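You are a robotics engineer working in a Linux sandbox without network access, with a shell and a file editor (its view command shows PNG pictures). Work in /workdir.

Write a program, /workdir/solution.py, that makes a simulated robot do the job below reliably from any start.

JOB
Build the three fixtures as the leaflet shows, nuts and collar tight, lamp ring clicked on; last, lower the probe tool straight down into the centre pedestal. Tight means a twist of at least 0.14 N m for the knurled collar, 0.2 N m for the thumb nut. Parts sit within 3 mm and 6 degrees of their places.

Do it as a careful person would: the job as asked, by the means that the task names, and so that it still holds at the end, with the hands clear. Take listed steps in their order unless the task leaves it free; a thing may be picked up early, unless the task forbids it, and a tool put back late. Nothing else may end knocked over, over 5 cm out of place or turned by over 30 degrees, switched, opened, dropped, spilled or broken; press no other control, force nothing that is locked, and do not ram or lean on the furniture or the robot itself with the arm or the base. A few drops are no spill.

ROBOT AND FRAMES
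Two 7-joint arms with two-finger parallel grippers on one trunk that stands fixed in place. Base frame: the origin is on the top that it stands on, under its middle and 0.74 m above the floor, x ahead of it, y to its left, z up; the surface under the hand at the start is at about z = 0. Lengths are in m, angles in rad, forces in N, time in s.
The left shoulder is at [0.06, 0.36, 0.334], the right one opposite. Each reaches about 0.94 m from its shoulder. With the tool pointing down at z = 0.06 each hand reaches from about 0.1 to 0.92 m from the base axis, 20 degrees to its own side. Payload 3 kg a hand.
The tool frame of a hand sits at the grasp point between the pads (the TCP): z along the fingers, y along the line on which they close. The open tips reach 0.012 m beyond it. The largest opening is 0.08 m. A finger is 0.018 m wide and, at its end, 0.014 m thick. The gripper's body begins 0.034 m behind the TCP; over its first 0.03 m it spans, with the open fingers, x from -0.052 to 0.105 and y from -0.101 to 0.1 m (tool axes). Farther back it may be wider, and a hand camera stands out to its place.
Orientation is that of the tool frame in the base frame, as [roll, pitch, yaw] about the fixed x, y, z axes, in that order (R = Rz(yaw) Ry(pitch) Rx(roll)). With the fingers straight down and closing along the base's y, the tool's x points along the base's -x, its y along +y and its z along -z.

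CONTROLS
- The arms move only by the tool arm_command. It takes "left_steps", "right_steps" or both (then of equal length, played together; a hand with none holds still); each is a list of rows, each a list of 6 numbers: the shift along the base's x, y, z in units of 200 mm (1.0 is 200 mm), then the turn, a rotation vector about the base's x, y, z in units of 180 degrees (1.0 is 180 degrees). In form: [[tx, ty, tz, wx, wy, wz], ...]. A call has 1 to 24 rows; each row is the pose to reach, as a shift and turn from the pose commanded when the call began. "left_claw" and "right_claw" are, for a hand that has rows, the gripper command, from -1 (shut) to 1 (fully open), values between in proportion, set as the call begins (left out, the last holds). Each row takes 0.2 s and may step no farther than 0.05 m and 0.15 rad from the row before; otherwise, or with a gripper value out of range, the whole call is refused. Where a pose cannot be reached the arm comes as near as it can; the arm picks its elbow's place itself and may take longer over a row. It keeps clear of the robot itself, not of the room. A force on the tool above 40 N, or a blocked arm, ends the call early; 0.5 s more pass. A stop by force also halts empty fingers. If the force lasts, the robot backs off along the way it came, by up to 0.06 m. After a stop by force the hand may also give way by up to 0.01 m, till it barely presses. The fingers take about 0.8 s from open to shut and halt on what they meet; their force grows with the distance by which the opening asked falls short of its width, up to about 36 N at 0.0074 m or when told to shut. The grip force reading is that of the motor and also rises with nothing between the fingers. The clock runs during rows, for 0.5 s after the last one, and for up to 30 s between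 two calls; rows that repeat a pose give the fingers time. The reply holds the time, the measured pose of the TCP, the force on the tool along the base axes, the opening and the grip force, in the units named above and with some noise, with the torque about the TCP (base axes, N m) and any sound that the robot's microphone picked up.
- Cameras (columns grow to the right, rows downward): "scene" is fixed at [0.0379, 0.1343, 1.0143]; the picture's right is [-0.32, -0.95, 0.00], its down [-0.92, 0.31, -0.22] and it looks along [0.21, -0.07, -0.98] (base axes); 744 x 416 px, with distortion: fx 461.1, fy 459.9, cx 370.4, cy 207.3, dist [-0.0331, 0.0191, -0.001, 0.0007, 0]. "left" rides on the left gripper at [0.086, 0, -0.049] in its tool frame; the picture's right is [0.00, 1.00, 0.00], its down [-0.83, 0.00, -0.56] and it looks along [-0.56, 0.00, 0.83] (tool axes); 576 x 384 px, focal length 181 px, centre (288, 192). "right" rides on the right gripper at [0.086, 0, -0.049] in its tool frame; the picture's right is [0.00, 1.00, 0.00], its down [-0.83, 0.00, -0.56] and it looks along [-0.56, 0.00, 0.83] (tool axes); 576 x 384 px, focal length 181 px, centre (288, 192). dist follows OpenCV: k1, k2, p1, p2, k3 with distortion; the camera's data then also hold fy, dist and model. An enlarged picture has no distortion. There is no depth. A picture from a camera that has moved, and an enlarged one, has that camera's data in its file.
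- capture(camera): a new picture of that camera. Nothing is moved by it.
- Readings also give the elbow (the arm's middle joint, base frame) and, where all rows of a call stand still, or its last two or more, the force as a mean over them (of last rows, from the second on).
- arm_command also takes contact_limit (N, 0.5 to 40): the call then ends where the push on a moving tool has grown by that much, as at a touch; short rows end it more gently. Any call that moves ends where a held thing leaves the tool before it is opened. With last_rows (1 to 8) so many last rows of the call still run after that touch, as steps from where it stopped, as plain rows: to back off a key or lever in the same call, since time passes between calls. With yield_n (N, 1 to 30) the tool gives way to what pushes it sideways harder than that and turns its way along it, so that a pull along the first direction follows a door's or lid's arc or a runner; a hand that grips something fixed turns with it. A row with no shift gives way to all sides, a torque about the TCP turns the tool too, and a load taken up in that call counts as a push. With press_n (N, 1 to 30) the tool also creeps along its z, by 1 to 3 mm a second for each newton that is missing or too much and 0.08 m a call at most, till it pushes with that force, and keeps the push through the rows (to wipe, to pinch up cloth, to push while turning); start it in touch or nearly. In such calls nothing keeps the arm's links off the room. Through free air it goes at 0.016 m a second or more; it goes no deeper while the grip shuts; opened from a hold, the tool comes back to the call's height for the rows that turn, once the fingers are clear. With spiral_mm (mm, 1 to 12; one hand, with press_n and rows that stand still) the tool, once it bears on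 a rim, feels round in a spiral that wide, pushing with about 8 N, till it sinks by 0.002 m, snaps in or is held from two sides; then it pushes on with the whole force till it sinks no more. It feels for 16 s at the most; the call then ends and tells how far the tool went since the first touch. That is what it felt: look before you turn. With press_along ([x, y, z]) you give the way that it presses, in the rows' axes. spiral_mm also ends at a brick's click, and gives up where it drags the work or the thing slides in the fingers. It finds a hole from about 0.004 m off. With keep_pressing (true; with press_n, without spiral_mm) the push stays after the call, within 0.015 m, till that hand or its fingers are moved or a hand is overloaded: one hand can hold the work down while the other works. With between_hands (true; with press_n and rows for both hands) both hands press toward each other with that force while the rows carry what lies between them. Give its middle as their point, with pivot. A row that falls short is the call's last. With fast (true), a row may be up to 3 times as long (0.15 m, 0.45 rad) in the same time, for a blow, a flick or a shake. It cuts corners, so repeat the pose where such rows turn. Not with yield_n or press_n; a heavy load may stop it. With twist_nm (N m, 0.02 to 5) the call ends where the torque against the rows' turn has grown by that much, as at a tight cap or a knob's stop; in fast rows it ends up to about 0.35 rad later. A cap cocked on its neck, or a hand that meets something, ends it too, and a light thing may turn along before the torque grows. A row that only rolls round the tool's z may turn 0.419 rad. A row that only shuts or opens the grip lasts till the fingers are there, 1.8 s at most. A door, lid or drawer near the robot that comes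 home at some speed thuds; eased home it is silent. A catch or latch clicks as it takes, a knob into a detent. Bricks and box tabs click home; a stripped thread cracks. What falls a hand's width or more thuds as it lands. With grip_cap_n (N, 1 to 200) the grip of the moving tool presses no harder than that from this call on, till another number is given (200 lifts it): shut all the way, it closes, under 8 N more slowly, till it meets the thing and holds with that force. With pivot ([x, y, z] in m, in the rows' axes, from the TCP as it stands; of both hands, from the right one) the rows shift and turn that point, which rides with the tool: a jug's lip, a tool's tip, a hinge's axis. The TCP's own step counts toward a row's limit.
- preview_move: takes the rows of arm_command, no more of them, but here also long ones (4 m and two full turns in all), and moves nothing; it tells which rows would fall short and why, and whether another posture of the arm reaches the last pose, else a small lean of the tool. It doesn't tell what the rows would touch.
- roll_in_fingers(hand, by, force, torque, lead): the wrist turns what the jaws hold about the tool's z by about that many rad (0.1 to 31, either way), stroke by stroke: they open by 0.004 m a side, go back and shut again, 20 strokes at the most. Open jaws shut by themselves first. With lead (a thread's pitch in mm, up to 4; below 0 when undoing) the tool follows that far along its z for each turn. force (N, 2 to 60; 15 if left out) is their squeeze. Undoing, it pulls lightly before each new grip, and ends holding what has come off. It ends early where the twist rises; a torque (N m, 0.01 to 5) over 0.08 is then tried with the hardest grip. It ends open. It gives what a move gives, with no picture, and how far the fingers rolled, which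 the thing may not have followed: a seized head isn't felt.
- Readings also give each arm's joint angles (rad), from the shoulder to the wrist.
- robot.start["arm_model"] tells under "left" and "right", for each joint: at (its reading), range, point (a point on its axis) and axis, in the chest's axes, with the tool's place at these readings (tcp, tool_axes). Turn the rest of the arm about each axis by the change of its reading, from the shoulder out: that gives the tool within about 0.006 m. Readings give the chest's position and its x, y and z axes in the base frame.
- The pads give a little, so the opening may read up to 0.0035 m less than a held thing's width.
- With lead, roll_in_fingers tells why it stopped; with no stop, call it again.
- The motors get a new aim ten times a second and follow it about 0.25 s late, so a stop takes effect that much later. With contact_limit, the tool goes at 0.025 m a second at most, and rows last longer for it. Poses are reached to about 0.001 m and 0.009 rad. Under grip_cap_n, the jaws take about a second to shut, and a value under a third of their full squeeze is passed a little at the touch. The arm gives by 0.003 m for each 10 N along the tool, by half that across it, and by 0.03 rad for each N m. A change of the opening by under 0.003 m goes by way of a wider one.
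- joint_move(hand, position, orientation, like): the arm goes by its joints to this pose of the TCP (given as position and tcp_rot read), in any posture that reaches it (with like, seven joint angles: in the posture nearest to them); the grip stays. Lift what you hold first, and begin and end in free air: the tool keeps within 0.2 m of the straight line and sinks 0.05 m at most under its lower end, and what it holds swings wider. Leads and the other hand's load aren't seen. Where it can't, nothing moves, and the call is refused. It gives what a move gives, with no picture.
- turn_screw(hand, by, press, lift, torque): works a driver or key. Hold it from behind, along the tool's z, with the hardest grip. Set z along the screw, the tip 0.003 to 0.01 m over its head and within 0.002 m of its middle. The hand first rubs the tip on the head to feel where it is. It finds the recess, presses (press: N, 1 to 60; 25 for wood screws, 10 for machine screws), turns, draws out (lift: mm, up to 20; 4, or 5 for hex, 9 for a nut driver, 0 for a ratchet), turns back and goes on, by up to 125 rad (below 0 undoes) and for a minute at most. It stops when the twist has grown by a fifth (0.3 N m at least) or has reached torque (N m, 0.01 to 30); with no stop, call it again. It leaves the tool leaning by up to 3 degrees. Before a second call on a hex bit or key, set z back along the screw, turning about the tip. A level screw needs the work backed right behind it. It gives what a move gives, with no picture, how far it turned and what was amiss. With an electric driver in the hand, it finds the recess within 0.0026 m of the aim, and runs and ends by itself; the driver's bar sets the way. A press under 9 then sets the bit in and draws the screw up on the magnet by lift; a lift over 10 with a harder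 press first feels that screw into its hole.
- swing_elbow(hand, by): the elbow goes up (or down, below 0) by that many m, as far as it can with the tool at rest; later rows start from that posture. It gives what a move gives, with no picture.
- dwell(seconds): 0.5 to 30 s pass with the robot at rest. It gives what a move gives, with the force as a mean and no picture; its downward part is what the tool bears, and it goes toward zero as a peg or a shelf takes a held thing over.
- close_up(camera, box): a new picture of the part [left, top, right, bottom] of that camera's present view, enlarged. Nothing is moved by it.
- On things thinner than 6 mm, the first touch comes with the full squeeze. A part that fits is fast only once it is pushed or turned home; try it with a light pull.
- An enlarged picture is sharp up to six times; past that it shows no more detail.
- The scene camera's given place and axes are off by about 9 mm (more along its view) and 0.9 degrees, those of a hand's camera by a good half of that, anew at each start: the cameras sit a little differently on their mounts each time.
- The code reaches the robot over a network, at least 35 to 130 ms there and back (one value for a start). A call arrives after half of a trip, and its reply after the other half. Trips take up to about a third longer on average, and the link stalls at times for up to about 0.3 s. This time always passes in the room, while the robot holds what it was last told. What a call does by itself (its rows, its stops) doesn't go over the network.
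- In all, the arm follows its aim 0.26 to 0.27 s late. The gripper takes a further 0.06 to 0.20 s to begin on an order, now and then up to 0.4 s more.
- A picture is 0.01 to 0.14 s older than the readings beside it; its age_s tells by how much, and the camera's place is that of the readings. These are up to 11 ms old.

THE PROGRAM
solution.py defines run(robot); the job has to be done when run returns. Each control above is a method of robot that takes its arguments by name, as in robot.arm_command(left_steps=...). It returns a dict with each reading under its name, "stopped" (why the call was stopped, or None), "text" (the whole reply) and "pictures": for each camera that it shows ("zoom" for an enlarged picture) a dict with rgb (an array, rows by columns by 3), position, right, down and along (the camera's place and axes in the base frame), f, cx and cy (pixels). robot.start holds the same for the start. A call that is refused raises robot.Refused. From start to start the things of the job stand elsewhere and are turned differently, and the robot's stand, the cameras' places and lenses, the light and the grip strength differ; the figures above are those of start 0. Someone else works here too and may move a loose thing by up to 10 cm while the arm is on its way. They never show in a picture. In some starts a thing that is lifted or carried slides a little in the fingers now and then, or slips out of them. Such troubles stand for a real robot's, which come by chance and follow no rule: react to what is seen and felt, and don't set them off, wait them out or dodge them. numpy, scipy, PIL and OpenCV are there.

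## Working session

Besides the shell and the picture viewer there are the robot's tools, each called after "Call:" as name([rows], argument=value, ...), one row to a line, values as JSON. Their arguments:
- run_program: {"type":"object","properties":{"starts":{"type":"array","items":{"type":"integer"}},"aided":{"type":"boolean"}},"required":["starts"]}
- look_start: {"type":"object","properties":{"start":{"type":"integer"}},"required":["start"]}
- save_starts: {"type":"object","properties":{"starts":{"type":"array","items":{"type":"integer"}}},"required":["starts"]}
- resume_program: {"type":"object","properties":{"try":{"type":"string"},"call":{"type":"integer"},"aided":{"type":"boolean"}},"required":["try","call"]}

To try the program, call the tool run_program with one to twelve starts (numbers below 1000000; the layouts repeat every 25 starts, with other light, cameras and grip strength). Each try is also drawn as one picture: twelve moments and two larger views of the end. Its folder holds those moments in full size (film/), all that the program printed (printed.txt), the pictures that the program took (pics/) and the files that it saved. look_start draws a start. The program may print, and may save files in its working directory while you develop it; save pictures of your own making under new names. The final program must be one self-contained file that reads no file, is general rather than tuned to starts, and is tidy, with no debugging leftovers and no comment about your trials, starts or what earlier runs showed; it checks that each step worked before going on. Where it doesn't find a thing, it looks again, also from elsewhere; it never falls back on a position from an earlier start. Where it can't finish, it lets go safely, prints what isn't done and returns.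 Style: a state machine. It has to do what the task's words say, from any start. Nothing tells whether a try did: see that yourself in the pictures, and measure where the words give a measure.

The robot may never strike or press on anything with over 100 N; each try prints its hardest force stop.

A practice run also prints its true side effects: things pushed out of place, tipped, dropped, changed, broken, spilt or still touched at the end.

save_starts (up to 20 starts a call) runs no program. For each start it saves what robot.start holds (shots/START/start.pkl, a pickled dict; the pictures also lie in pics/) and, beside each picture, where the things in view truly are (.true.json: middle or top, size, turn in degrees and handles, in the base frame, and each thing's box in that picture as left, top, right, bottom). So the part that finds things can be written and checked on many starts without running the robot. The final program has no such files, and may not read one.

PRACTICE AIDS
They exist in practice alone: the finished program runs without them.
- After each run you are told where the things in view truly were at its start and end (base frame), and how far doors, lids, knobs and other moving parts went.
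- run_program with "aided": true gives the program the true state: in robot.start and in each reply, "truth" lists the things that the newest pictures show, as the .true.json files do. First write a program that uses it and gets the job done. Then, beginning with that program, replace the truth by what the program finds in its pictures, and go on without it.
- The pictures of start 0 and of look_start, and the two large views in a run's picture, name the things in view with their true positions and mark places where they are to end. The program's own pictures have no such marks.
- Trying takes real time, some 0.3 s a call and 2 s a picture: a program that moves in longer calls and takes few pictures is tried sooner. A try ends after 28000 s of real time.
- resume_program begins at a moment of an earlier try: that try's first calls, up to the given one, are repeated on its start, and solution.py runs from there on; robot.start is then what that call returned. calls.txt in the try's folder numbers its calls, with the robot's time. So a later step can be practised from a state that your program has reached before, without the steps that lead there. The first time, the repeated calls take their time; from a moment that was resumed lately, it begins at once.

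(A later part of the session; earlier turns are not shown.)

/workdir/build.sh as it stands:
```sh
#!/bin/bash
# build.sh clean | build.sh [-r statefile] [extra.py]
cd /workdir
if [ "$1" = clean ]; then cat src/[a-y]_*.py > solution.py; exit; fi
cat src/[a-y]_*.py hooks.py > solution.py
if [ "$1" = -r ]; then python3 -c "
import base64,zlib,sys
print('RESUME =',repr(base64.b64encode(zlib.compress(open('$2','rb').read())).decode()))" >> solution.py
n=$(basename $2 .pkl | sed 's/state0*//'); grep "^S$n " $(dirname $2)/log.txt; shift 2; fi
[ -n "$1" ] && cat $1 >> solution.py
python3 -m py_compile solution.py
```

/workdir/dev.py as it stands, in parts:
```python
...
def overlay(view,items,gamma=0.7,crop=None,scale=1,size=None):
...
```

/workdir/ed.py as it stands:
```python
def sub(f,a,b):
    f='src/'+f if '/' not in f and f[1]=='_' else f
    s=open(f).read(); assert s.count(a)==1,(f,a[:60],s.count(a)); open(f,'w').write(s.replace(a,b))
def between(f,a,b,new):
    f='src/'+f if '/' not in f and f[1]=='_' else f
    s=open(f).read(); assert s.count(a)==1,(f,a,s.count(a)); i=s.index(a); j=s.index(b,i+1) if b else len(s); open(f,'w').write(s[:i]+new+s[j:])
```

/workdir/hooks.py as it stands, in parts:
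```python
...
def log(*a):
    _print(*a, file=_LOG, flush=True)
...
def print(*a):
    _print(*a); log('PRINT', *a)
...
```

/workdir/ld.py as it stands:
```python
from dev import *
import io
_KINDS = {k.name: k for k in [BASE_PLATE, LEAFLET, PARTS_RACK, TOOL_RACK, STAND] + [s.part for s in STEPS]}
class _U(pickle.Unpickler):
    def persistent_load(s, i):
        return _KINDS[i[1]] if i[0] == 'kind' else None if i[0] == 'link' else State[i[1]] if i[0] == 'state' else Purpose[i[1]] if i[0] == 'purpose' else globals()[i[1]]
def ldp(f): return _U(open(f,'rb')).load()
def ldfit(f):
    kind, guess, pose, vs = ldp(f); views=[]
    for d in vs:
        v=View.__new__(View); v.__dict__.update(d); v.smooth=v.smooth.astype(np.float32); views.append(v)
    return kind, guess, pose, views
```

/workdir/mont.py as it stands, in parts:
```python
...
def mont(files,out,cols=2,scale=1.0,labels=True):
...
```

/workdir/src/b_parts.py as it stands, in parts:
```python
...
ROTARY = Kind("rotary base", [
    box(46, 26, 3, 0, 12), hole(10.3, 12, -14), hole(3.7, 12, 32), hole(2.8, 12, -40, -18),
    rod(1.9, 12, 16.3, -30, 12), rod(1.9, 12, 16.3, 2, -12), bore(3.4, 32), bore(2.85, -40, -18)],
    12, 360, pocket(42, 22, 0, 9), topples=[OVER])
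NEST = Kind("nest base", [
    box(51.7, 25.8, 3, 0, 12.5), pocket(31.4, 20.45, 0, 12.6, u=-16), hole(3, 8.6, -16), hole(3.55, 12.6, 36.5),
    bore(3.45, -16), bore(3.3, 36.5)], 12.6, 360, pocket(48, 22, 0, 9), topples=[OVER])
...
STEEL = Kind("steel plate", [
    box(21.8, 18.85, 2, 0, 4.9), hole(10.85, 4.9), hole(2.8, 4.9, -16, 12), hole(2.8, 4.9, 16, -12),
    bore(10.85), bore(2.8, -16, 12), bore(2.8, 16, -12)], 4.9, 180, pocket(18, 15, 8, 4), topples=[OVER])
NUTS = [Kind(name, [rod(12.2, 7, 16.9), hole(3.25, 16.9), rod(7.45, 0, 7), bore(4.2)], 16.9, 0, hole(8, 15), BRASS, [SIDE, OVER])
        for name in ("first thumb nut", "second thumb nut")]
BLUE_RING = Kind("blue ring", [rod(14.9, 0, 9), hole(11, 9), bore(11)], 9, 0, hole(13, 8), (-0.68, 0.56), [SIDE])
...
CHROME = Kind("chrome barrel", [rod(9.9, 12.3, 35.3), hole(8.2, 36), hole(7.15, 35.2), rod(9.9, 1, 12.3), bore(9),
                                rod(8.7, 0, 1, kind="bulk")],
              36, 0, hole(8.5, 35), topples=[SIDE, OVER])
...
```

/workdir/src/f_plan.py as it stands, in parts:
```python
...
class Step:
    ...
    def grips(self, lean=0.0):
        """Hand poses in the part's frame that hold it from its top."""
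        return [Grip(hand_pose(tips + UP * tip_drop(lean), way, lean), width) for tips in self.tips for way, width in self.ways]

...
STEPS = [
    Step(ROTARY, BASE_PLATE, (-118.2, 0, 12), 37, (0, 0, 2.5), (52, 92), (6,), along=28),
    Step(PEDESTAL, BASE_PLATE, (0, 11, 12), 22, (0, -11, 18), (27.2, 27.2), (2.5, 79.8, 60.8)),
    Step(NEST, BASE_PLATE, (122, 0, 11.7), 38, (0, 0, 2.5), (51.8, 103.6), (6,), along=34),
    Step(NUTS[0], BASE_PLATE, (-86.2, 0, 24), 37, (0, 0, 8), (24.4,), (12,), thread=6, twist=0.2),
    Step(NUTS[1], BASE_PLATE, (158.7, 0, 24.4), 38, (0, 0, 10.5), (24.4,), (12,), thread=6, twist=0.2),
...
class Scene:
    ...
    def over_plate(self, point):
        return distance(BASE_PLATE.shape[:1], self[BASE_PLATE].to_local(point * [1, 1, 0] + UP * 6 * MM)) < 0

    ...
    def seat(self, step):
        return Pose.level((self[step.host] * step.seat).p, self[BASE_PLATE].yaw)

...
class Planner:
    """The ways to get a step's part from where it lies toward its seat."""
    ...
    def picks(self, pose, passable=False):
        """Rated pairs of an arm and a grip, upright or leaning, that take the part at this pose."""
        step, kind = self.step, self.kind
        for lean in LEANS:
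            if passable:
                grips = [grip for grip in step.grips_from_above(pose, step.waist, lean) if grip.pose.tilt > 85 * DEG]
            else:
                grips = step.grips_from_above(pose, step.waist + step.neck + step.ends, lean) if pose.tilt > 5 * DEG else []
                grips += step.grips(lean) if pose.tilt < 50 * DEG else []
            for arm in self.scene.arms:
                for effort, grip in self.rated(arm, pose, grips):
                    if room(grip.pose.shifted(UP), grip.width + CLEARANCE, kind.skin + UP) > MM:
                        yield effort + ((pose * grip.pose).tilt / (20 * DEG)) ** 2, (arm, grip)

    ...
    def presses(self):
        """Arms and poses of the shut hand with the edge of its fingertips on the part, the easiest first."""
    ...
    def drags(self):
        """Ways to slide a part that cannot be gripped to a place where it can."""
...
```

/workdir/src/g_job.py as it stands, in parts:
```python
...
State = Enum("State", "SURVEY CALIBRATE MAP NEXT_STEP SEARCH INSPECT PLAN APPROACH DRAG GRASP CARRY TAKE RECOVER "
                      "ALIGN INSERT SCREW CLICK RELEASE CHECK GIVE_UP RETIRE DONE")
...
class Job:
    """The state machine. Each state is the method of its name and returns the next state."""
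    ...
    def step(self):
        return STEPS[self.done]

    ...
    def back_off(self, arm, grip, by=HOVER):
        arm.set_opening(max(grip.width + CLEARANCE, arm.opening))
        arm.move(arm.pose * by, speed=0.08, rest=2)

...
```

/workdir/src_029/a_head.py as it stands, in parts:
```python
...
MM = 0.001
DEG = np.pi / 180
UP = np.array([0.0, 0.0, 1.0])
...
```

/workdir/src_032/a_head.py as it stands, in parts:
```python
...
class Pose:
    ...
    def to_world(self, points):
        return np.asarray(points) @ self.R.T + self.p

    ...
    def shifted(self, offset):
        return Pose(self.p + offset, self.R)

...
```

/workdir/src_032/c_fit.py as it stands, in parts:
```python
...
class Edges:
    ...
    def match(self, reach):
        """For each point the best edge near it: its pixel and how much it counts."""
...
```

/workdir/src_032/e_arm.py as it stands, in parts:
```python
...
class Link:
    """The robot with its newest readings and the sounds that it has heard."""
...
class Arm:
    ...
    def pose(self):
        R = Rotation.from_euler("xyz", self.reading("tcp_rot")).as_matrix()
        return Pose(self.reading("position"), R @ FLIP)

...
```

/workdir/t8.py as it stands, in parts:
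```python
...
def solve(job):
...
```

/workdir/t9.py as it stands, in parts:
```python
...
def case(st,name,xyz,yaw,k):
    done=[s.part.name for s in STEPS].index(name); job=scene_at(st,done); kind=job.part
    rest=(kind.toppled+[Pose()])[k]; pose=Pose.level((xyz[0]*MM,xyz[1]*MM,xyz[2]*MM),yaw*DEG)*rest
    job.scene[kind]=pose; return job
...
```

```bash
cd /workdir && python3 - <<'EOF'
from ed import *
f='src/f_plan.py'
sub(f,"grips += step.grips(lean) if pose.tilt < 50 * DEG else []","grips += step.grips(lean)")
EOF
cat > t10.py <<'EOF'
from t9 import *
def at(st,name,mid,yaw,k):
    job=case(st,name,(0,0,0),yaw,k); sc=job.scene; kind=job.part; pose=sc[kind]
    m=pose.to_world(kind.middle); sc[kind]=pose.shifted(np.r_[np.array(mid)*MM-m[:2],0.012*sc.over_plate(np.r_[np.array(mid)*MM,0])]); return job
if __name__=='__main__':
  for c in ((0,'probe tool',(362,-163),10,1),(2,'pedestal block',(290,-274),84,1),(4,'pedestal block',(317,-137),-138,1),(4,'pedestal block',(317,-137),-138,2),(3,'pedestal block',(312,-277),16,0),(10,'key tool',(387,-262),0,2),(7,'spring contact',(467,155),-167,0)):
    job=at(*c); P=Planner(job.scene,job.step)
    print(c,len(list(P.picks(P.pose))),len(list(islice(P.presses(),80))),len(list(islice(P.drags(),5))),solve(job),flush=True)
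EOF
python3 t10.py; sed -n '/def presses/,$p' src/f_plan.py
```

```text
(0, 'probe tool', (362, -163), 10, 1) 0 18 0  FAIL 3s
(2, 'pedestal block', (290, -274), 84, 1) 0 80 5  drag-r25 fetch-r39 seat-r0
(4, 'pedestal block', (317, -137), -138, 1) 18 80 5  fetch-l9 seat-l0
(4, 'pedestal block', (317, -137), -138, 2) 23 80 5  fetch-l9 seat-r0
(3, 'pedestal block', (312, -277), 16, 0) 0 80 1  drag-r35 FAIL 11s
(10, 'key tool', (387, -262), 0, 2) 0 0 0  FAIL 2s
(7, 'spring contact', (467, 155), -167, 0) 0 0 0  FAIL 2s
    def presses(self):
        """Arms and poses of the shut hand with the edge of its fingertips on the part, the easiest first."""
        kind, thing, rated = self.kind, self.scene.things[self.kind], []
        middle, points = thing.pose.to_world(kind.middle), self.scene.obstacles(kind, near=thing.pose.p)
        column = UP * np.arange(kind.reach, -kind.reach, -0.5 * MM)[:, None]
        for offset in step_grid((0.018, 0.006), (0.018, 0.006), 0):
            depth = distance(kind.shape, thing.pose.to_local(middle + offset + column))
            if depth.min() > -2 * MM:
                continue
            spot = middle + offset + column[np.argmax(depth < 0)]
            for arm in self.scene.arms:
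                for yaw, lean in product(arm.bearing(spot) + np.arange(-180, 180, 30) * DEG, LEANS[LEANS != 0]):
                    hand = hand_pose(spot, yaw, lean) * Pose((-7.5 * MM * np.sign(lean), 0, 11 * MM))
                    rated.append((np.linalg.norm(offset) + spot[2] + 0.004 * (abs(arm.roll(hand)) + abs(lean))
                                  + 0.05 * np.linalg.norm(spot - arm.base), (arm, hand)))
        return ((arm, hand) for arm, hand in easiest(rated) if arm.slack(hand) > 0 and room(hand.shifted(UP * 3 * MM), 0, thing.points) > 0
                and room(hand.shifted(-UP * 3 * MM), 0, points) > 2 * MM)

    def drags(self):
        """Ways to slide a part that cannot be gripped to a place where it can."""
        scene, pose, kind = self.scene, self.pose, self.kind
        presses, points = list(islice(self.presses(), 80)), scene.obstacles(kind, near=pose.p)
        others = np.vstack([thing.points for thing in scene.others(kind)])
        tree = cKDTree(others[others[:, 2] > kind.lowest(pose) + 4 * MM])

        def crowding(offset):
            return np.count_nonzero(tree.query(scene.things[kind].points + offset, distance_upper_bound=6 * MM)[0] < np.inf)

        for length in np.arange(0.04, 0.17, 0.02) if presses else ():
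            for way in sorted(range(-180, 180, 20), key=abs):
                shift = turn(UP * (presses[0][0].bearing(pose.p) + way * DEG))[:, 0] * length
                lane, goal = np.linspace(0, 1, 9)[1:, None] * shift, pose.shifted(shift)
                if crowding(shift) or max(map(crowding, lane)) > crowding(0):
                    continue
                if any(effort < 14 for effort, _ in self.picks(scene.let_down(kind, goal))):
                    for arm, hand in presses:
                        if all(arm.slack(hand.shifted(offset)) > 0 and room(hand.shifted(offset - UP * 3 * MM), 0, points) > 2 * MM
                               for offset in lane):
                            yield Plan(arm, Grip(pose.inv() * hand, -CLEARANCE), goal, Purpose.DRAG)
                            break
```

```bash
cd /workdir && cat > xdrop.py <<'EOF'
# drop every part once on purpose
SEED = 1
ONLY = None
_D = {'left': None, 'seen': set()}
_carry = Job.carry
def carry(self):
    rng = np.random.default_rng([SEED, self.done, int(self.link.robot.start['left_position'][0] * 1e4), int(self.link.robot.start['left_position'][1] * 1e4) % 1000])
    if self.part not in _D['seen'] and (ONLY is None or self.done in ONLY):
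        _D['seen'].add(self.part)
        far = np.linalg.norm((self.chosen.goal.p - self.scene[self.part].p)[:2])
        _D['left'], _D['width'] = int(rng.uniform(2, 5 + far / 0.018)), self.chosen.grip.width
    r = _carry(self); _D['left'] = None
    return r
Job.carry = carry
_call2 = Link.call
def _dropping(self, control, **k):
    if _D['left'] is None or control != 'arm_command': return _call2(self, control, **k)
    h = 'left' if 'left_steps' in k else 'right'; rows = k[h + '_steps']
    if len(rows) < _D['left']:
        _D['left'] -= len(rows); return _call2(self, control, **k)
    n, _D['left'] = _D['left'], None
    _call2(self, control, **{h + '_steps': rows[:n]})
    r = _call2(self, control, **{h + '_steps': [[0] * 6] * 2, h + '_claw': min((_D['width'] + 0.004) / 0.04 - 1, 1)})
    log('  *DROP at', np.array(r[h + '_position']) * 1000)
    r = _call2(self, control, **{h + '_steps': [[0] * 6], h + '_claw': -1})
    return dict(r, stopped='dropped')
Link.call = _dropping
def screw(self):
    self.held = None; self.back_off(self.arm, self.chosen.grip)
    self.scene[self.part] = self.chosen.goal.shifted(UP * self.step.thread); self.done += 1
    return State.NEXT_STEP
Job.screw = screw
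_give = Job.give_up
LOST = set()
def give_up(self):
    _give(self); LOST.add(self.part); self.done += 1
    return State.NEXT_STEP
Job.give_up = give_up
_next = Job.next_step
def next_step(self):
    while self.done < len(STEPS) and (self.step.host in LOST or self.part in (STEEL, BLUE_RING) and CHROME in LOST
                                      or self.part is NUTS[0] and ROTARY in LOST or self.part is NUTS[1] and NEST in LOST):
        LOST.add(self.part); self.done += 1
    return _next(self)
Job.next_step = next_step
_print0 = _print
def print(*a):
    log('PRINT', *a)
    if 'Stopped' in str(a[0]): _print0(*a)
EOF
./build.sh xdrop.py
```

```text
(no output)
```

Call:
run_program(starts=[8,9])

```text
start 8: the program ran to its end; ended at 4234 s after 1662 calls; force stops 6, the hardest at 44 N; side effects: none; picture: runs/033_start8/film.png
truly, at the start (base frame, m): rotary base middle [0.235, 0.205, 0.009], turned -80.0 degrees; steel plate middle [0.33, 0.215, 0.014], turned -89.0 degrees; chrome barrel middle [0.405, 0.288, 0.022], turned -90.0 degrees; blue ring middle [0.338, 0.366, 0.005], turned -83.0 degrees; brass core middle [0.405, 0.246, 0.02], turned -90.0 degrees; trial key tool middle [0.405, -0.325, 0.056], turned -90.0 degrees; green cell middle [0.217, 0.393, 0.013], turned -114.0 degrees; spring contact middle [0.405, 0.204, 0.024], turned -90.0 degrees; pedestal barrel middle [0.405, 0.162, 0.035], turned -90.0 degrees; trial probe tool middle [0.405, -0.269, 0.047], turned -90.0 degrees; trial stylus tool middle [0.405, -0.381, 0.047], turned -90.0 degrees; knurled collar middle [0.348, 0.288, 0.007], turned -81.0 degrees; lamp ring middle [0.378, 0.416, 0.005], turned -83.0 degrees; thumb nut middle [0.485, 0.344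, 0.009], turned -62.0 degrees; thumb nut middle [0.461, -0.395, 0.009], turned -80.0 degrees; leaflet middle [0.571, -0.035, 0.133], turned -86.0 degrees
truly, at the end (base frame, m): rotary base middle [0.31, 0.068, 0.021], turned -90.0 degrees; steel plate middle [0.327, 0.215, 0.014], turned -92.0 degrees; chrome barrel middle [0.359, 0.205, 0.018], turned -87.0 degrees; blue ring middle [0.339, 0.36, 0.005], turned -83.0 degrees; brass core middle [0.405, 0.246, 0.02], turned -90.0 degrees; trial key tool middle [0.405, -0.325, 0.056], turned -90.0 degrees; pedestal block middle [0.321, -0.05, 0.032], turned -90.0 degrees; green cell middle [0.346, -0.05, 0.031], turned -87.0 degrees; spring contact middle [0.31, -0.05, 0.042], turned -34.0 degrees; pedestal barrel middle [0.31, -0.05, 0.063], turned -90.0 degrees; trial probe tool middle [0.31, -0.051, 0.094], turned -90.0 degrees; nest base middle [0.31, -0.172, 0.018], turned -89.0 degrees; reader housing middle [0.285, -0.36, 0.007], turned -131.0 degrees; trial stylus tool middle [0.406, -0.381, 0.047], turned -90.0 degrees; knurled collar middle [0.31, -0.05, 0.056], turned -122.0 degrees; lamp ring middle [0.31, -0.05, 0.092], turned -17.0 degrees
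Stopped at the first thumb nut: there is no way to grip it.
Stopped at the chrome barrel: it was not found.
Stopped at the reader housing: there is no way to grip it.

start 9: the program ran to its end; ended at 3494 s after 1180 calls; force stops 0; side effects: none; picture: runs/033_start9/film.png
truly, at the start (base frame, m): rotary base middle [0.195, 0.203, 0.009], turned -82.0 degrees; steel plate middle [0.344, 0.198, 0.01], turned -93.0 degrees; chrome barrel middle [0.405, 0.288, 0.022], turned -90.0 degrees; blue ring middle [0.231, 0.311, 0.005], turned -101.0 degrees; brass core middle [0.405, 0.246, 0.02], turned -90.0 degrees; trial key tool middle [0.405, -0.325, 0.056], turned -90.0 degrees; pedestal block middle [0.214, -0.352, 0.02], turned -100.0 degrees; green cell middle [0.316, 0.268, 0.013], turned -61.0 degrees; spring contact middle [0.405, 0.204, 0.024], turned -90.0 degrees; pedestal barrel middle [0.405, 0.162, 0.035], turned -90.0 degrees; trial probe tool middle [0.405, -0.269, 0.047], turned -90.0 degrees; nest base middle [0.137, -0.231, 0.006], turned -91.0 degrees; reader housing middle [0.33, -0.285, 0.007], turned -98.0 degrees; trial stylus tool middle [0.405, -0.381, 0.047], turned -90.0 degrees; knurled collar middle [0.338, 0.333, 0.007], turned -91.0 degrees; lamp ring middle [0.254, 0.384, 0.005], turned -76.0 degrees
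truly, at the end (base frame, m): rotary base middle [0.31, 0.068, 0.021], turned -91.0 degrees; steel plate middle [0.343, 0.197, 0.01], turned -93.0 degrees; chrome barrel middle [0.375, 0.18, 0.017], turned -88.0 degrees; blue ring middle [0.231, 0.311, 0.005], turned -101.0 degrees; brass core middle [0.405, 0.246, 0.02], turned -90.0 degrees; trial key tool middle [0.405, -0.325, 0.056], turned -90.0 degrees; pedestal block middle [0.428, -0.562, 0.02], turned 88.0 degrees; green cell middle [0.316, 0.268, 0.013], turned -61.0 degrees; spring contact middle [0.405, 0.204, 0.024], turned -90.0 degrees; pedestal barrel middle [0.405, 0.162, 0.035], turned -90.0 degrees; trial probe tool middle [0.405, -0.269, 0.047], turned -90.0 degrees; nest base middle [0.31, -0.172, 0.018], turned -91.0 degrees; reader housing middle [0.31, -0.156, 0.028], turned -90.0 degrees; trial stylus tool middle [0.438, -0.338, 0.035], turned -142.0 degrees; knurled collar middle [0.338, 0.333, 0.007], turned -91.0 degrees; lamp ring middle [0.254, 0.384, 0.005], turned -76.0 degrees
Stopped at the pedestal block: it was not found.
Stopped at the chrome barrel: there is no way to grip it.
Stopped at the stylus tool: there is no way to grip it.
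```

```bash
cd /workdir; cat > ls1 <<'EOF'
#!/bin/bash
# one line per step: what happened
python3 - "$@" <<'E'
import re,sys
for d in sys.argv[1:]:
    print('==',d); cur=None; out=''; ns=0
    for l in open(d+'/log.txt'):
        m=re.match(r'S(\d+) #(\d+) (\w+) (.*?) real (\d+) ?(.*)',l)
        if m:
            if m[3]!='SEARCH' and ns: out+=' search×%d'%ns; ns=0
            if m[3]=='NEXT_STEP': out+='\nS%s %ss %s:'%(m[1],m[5],m[4])
            elif m[3]=='APPROACH': out+=' %s%s'%(m[6].split()[-1].lower(),m[6][0].upper())
            elif m[3]=='SEARCH': ns+=1
            elif m[3]=='INSPECT': out+=' insp'
            elif m[3]=='GIVE_UP': out+=' GIVEUP(S%s)'%m[1]
        elif 'DROP' in l: out+=' DROP(%s)'%','.join('%.0f'%float(x) for x in re.findall(r'-?[\d.]+',l))
        elif l.startswith('PRINT') and 'Not done' not in l and 'Stopped' not in l: out+=' [%s]'%re.sub(r'it |the ','',l.split(': ',1)[1].strip())[:22]
        elif 'passed its limit' in l: out+=' 40N!'
        elif 'spiral' in l: out+=' spiral'
        elif 'REFUSED' in l: out+=' refused'
        elif 'Traceback' in l: out+=' CRASH'
    print('\n'.join(x for x in out.split('\n') if x and not re.fullmatch(r'S\d+ \d+s [a-z ]*:( insp)?( fetch[LR])?( seat[LR])?',x)))
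E
EOF
chmod +x ls1; ./ls1 runs/033_start8 runs/033_start9
```

```text
== runs/033_start8
S4 112s rotary base: seatR DROP(272,151,51) [slipped out of fingers] search×2 insp passL insp passR [way was blocked] passR spiral
S42 578s pedestal block: fetchR DROP(372,-446,123) [slipped out of fingers] search×2 insp seatR
S60 770s nest base: seatL refused fetchL DROP(237,-68,59) [slipped out of fingers] search×2 insp search×1 insp dragR 40N! [could not be slid] search×2 insp dragR 40N! [could not be slid] search×2 insp dragR 40N! [could not be slid] search×2 insp search×1 insp search×2 insp dragR search×2 insp dragR 40N! [could not be slid] search×2 insp dragR search×2 insp seatR
S123 1623s first thumb nut: seatL DROP(430,167,104) [slipped out of fingers] search×3 insp fetchL [fingers met something ] insp fetchR [fingers met something ] insp GIVEUP(S142)
S143 1806s second thumb nut: fetchR DROP(473,-280,96) [slipped out of fingers] search×2 insp seatL
S159 1891s chrome barrel: seatL DROP(386,205,96) [slipped out of fingers] search×3 insp search×3 insp dragR search×3 insp search×2 insp search×1 insp search×2 insp search×1 insp search×1 insp search×4 insp search×9 insp search×4 insp search×1 insp refused refused refused refused refused refused refused refused refused refused refused refused refused refused search×15 GIVEUP(S229)
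S230 3941s steel plate: seatL DROP(383,73,133) [slipped out of fingers] search×2 insp dragR search×2 insp dragL search×2 insp dragL search×2 insp fetchL passL
S274 4522s green cell: seatR refused seatR seatR seatR fetchL refused 40N! [arm did not get there ] fetchL refused fetchL refused fetchL refused 40N! [arm did not get there ] fetchL DROP(330,424,52) [slipped out of fingers] search×2 insp fetchL passL
S316 4836s pedestal barrel: seatL DROP(385,78,102) [slipped out of fingers] search×2 insp seatL
S334 4956s knurled collar: seatR DROP(353,86,117) [slipped out of fingers] search×2 insp seatL
S350 5106s lamp ring: seatL DROP(428,276,67) [slipped out of fingers] search×2 insp fetchL passL
S377 5344s reader housing: fetchR DROP(387,-384,121) [slipped out of fingers] search×2 insp refused refused refused fetchL fetchL fetchL fetchL refused fetchL fetchL dragR refused dragR refused dragR refused dragR refused dragR refused dragR refused dragR refused GIVEUP(S413)
S414 5632s key tool: seatR refused seatL refused refused seatR DROP(406,-269,126) [slipped out of fingers] search×2 insp seatR
== runs/033_start9
S4 114s rotary base: seatR DROP(254,148,53) [slipped out of fingers] search×2 insp search×1 insp search×1 insp search×1 insp search×2 insp seatR [slipped out of fingers] search×2 insp dragL search×2 insp seatL spiral
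S45 625s pedestal block: fetchR DROP(420,-440,131) [slipped out of fingers] search×2 insp search×1 insp search×9 insp search×1 insp search×7 insp search×6 insp search×1 insp search×1 insp search×1 insp refused refused refused refused refused refused search×7 insp refused refused search×4 insp search×1 insp refused refused refused refused refused search×4 GIVEUP(S108)
S109 4002s nest base: seatL refused fetchL refused fetchL refused fetchR refused fetchR refused fetchR refused fetchL refused fetchR refused fetchR refused fetchL refused fetchL refused dragR refused search×2 insp seatL DROP(238,-157,59) [slipped out of fingers] search×2 insp search×1 insp dragR search×2 insp seatL spiral
S163 4576s first thumb nut: seatL DROP(404,315,107) [slipped out of fingers] search×2 insp passL
S181 4762s second thumb nut: fetchR DROP(331,-421,130) [slipped out of fingers] search×2 insp fetchR insp fetchR [fingers did not close ] insp [is not where was] search×2 insp fetchR passR
S215 5054s chrome barrel: seatL DROP(384,206,98) [slipped out of fingers] search×3 insp search×1 insp search×2 insp search×2 insp search×1 insp search×9 insp GIVEUP(S246)
S247 5903s steel plate: fetchL DROP(251,-176,80) [slipped out of fingers] search×2 insp fetchL seatR
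S271 6075s key tool: seatR DROP(404,-350,175) [slipped out of fingers] search×2 insp GIVEUP(S281)
```

```bash
cd /workdir && sed -n '/^S45 /,/^S109 /p' runs/033_start9/log.txt | grep -E "^S|FIT|DROP|REFUSED" | sed -E 's/ d=\[[^]]*\]//; s/pedestal block//' | cut -c1-150 | awk 'NR<48'; grep REFUSED runs/033_start*/log.txt | sed -E 's/.*REFUSED//; s/[0-9.]+/N/g' | sort | uniq -c | cut -c1-330
```

```text
S45 #199 NEXT_STEP  real 625 
S46 #199 PLAN  real 625 
S47 #199 APPROACH  real 626 right grip (0.0 -11.0 30.7 y90.0 t50.0) w27 goal (440.0 -475.0 0.0 y-90.0 t0.0) FETCH
  FIT54 refine  sup 0.88 n318 (213.9 -352.0 0.2 y-100.3 t0.1)
  FIT55 refine  sup 0.55 n317 (213.9 -352.1 0.2 y79.6 t0.1)
S48 #206 GRASP  real 637 
S49 #210 CARRY  real 644 
  *DROP at [ 420.  -439.9  130.8]
S50 #214 RECOVER  real 653 
S51 #215 SEARCH  real 655 
S52 #221 SEARCH  real 738 
S53 #221 INSPECT  real 738 
  FIT56 refine  sup 0.17 n813 (417.1 -549.3 36.1 y18.5 t64.6)
  FIT57 refine  sup 0.17 n699 (427.6 -556.3 36.1 y-158.9 t64.5)
  FIT58 refine  sup 0.10 n543 (430.3 -581.3 53.2 y-161.5 t115.5)
  FIT59 refine  sup 0.15 n578 (432.7 -582.8 53.2 y21.2 t115.5)
  FIT60 slanted  sup 0.28 n666 (429.9 -579.4 45.9 y28.2 t86.2)
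S54 #227 SEARCH  real 771 
S55 #227 INSPECT  real 771 
  FIT61 refine  sup 0.26 n812 (419.8 -555.8 27.3 y110.8 t64.2)
  FIT62 refine  sup 0.31 n809 (419.9 -556.0 27.1 y-68.8 t64.1)
  FIT63 refine  sup 0.09 n594 (423.8 -599.1 44.5 y111.0 t115.5)
  FIT64 refine  sup 0.09 n599 (431.4 -596.2 44.5 y-69.4 t115.5)
  FIT65 slanted  sup 0.42 n815 (420.2 -557.7 26.8 y-68.9 t60.4)
S56 #233 SEARCH  real 791 
S57 #242 SEARCH  real 888 
  FIT66 refine  sup 0.00 n349 (216.9 -355.0 0.2 y-100.3 t0.1)
S58 #251 SEARCH  real 992 
S59 #257 SEARCH  real 1084 
  FIT67 refine  sup 0.00 n375 (213.1 -355.0 0.2 y-100.3 t0.1)
S60 #264 SEARCH  real 1183 
S61 #270 SEARCH  real 1262 
  FIT68 refine  sup 0.00 n450 (216.9 -349.7 0.2 y-97.3 t0.1)
S62 #277 SEARCH  real 1356 
  FIT69 refine  sup 0.00 n478 (216.1 -354.2 0.2 y-100.3 t0.1)
S63 #284 SEARCH  real 1454 
  FIT70 refine  sup 0.46 n1092 (321.4 -48.0 12.0 y-90.1 t0.2)
S64 #294 SEARCH  real 1550 
S65 #294 INSPECT  real 1550 
  FIT71 refine  sup 0.41 n761 (470.3 -57.7 26.7 y-3.6 t61.9)
  FIT72 refine  sup 0.41 n770 (470.3 -57.6 26.7 y176.4 t61.9)
  FIT73 refine  sup 0.27 n642 (505.8 -60.7 45.5 y-8.6 t118.5)
  FIT74 refine  sup 0.26 n635 (504.0 -60.0 45.5 y176.8 t118.4)
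  FIT75 slanted  sup 0.38 n676 (468.9 -57.6 29.3 y-5.4 t61.9)
S66 #305 SEARCH  real 1589 
S67 #305 INSPECT  real 1589 
  FIT76 refine  sup 0.31 n692 (468.6 -81.8 26.6 y176.2 t61.6)
     59  joint_move it found no way there; nothing moved
```

```bash
cd /workdir && cat > fv.py <<'EOF'
"""fv.py dir n n n : montage of fits (all views), overlay with current models"""
from ld import *
import sys
ims=[]
for n in sys.argv[2:]:
    kind,guess,pose,views=ldfit(f'runs/{sys.argv[1]}/fit{int(n):03d}.pkl')
    for v in views[:2]:
        im=overlay(v,[(kind.shape,pose)],size=(432,288)); from PIL import ImageDraw; ImageDraw.Draw(im).text((3,3),n,fill=(255,255,0)); ims.append(im)
mont(ims,'v/a.png',3 if len(ims)!=4 else 2)
EOF
python3 fv.py 033_start9 56 65 66 75; grep "^   #21[5-9]\|^   #22[01]" runs/033_start9/log.txt | cut -c1-120
```

```text
   #215 t504 r3   -> (454.6 -442.9 160.5 y-1.8 t49.7) o0.0 F[-0.7, 0.2, -0.4] T[-0.01, 0.03, -0.02] q[-0.1,0.4,-0.1,2.1,
   #216 t505 r0 joint_move  -> (468.0 -447.5 219.1 y-12.1 t25.2) o0.0 F[-0.2, 0.3, 0.3] T[0.02, 0.01, 0.04] q[-0.1,0.0,-
   #217 t508 r5  {'right_claw': 1.0} -> (468.2 -447.6 219.2 y-12.2 t25.0) o79.7 F[-0.2, -0.7, -0.1] T[0.0, 0.03, 0.01] q
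```

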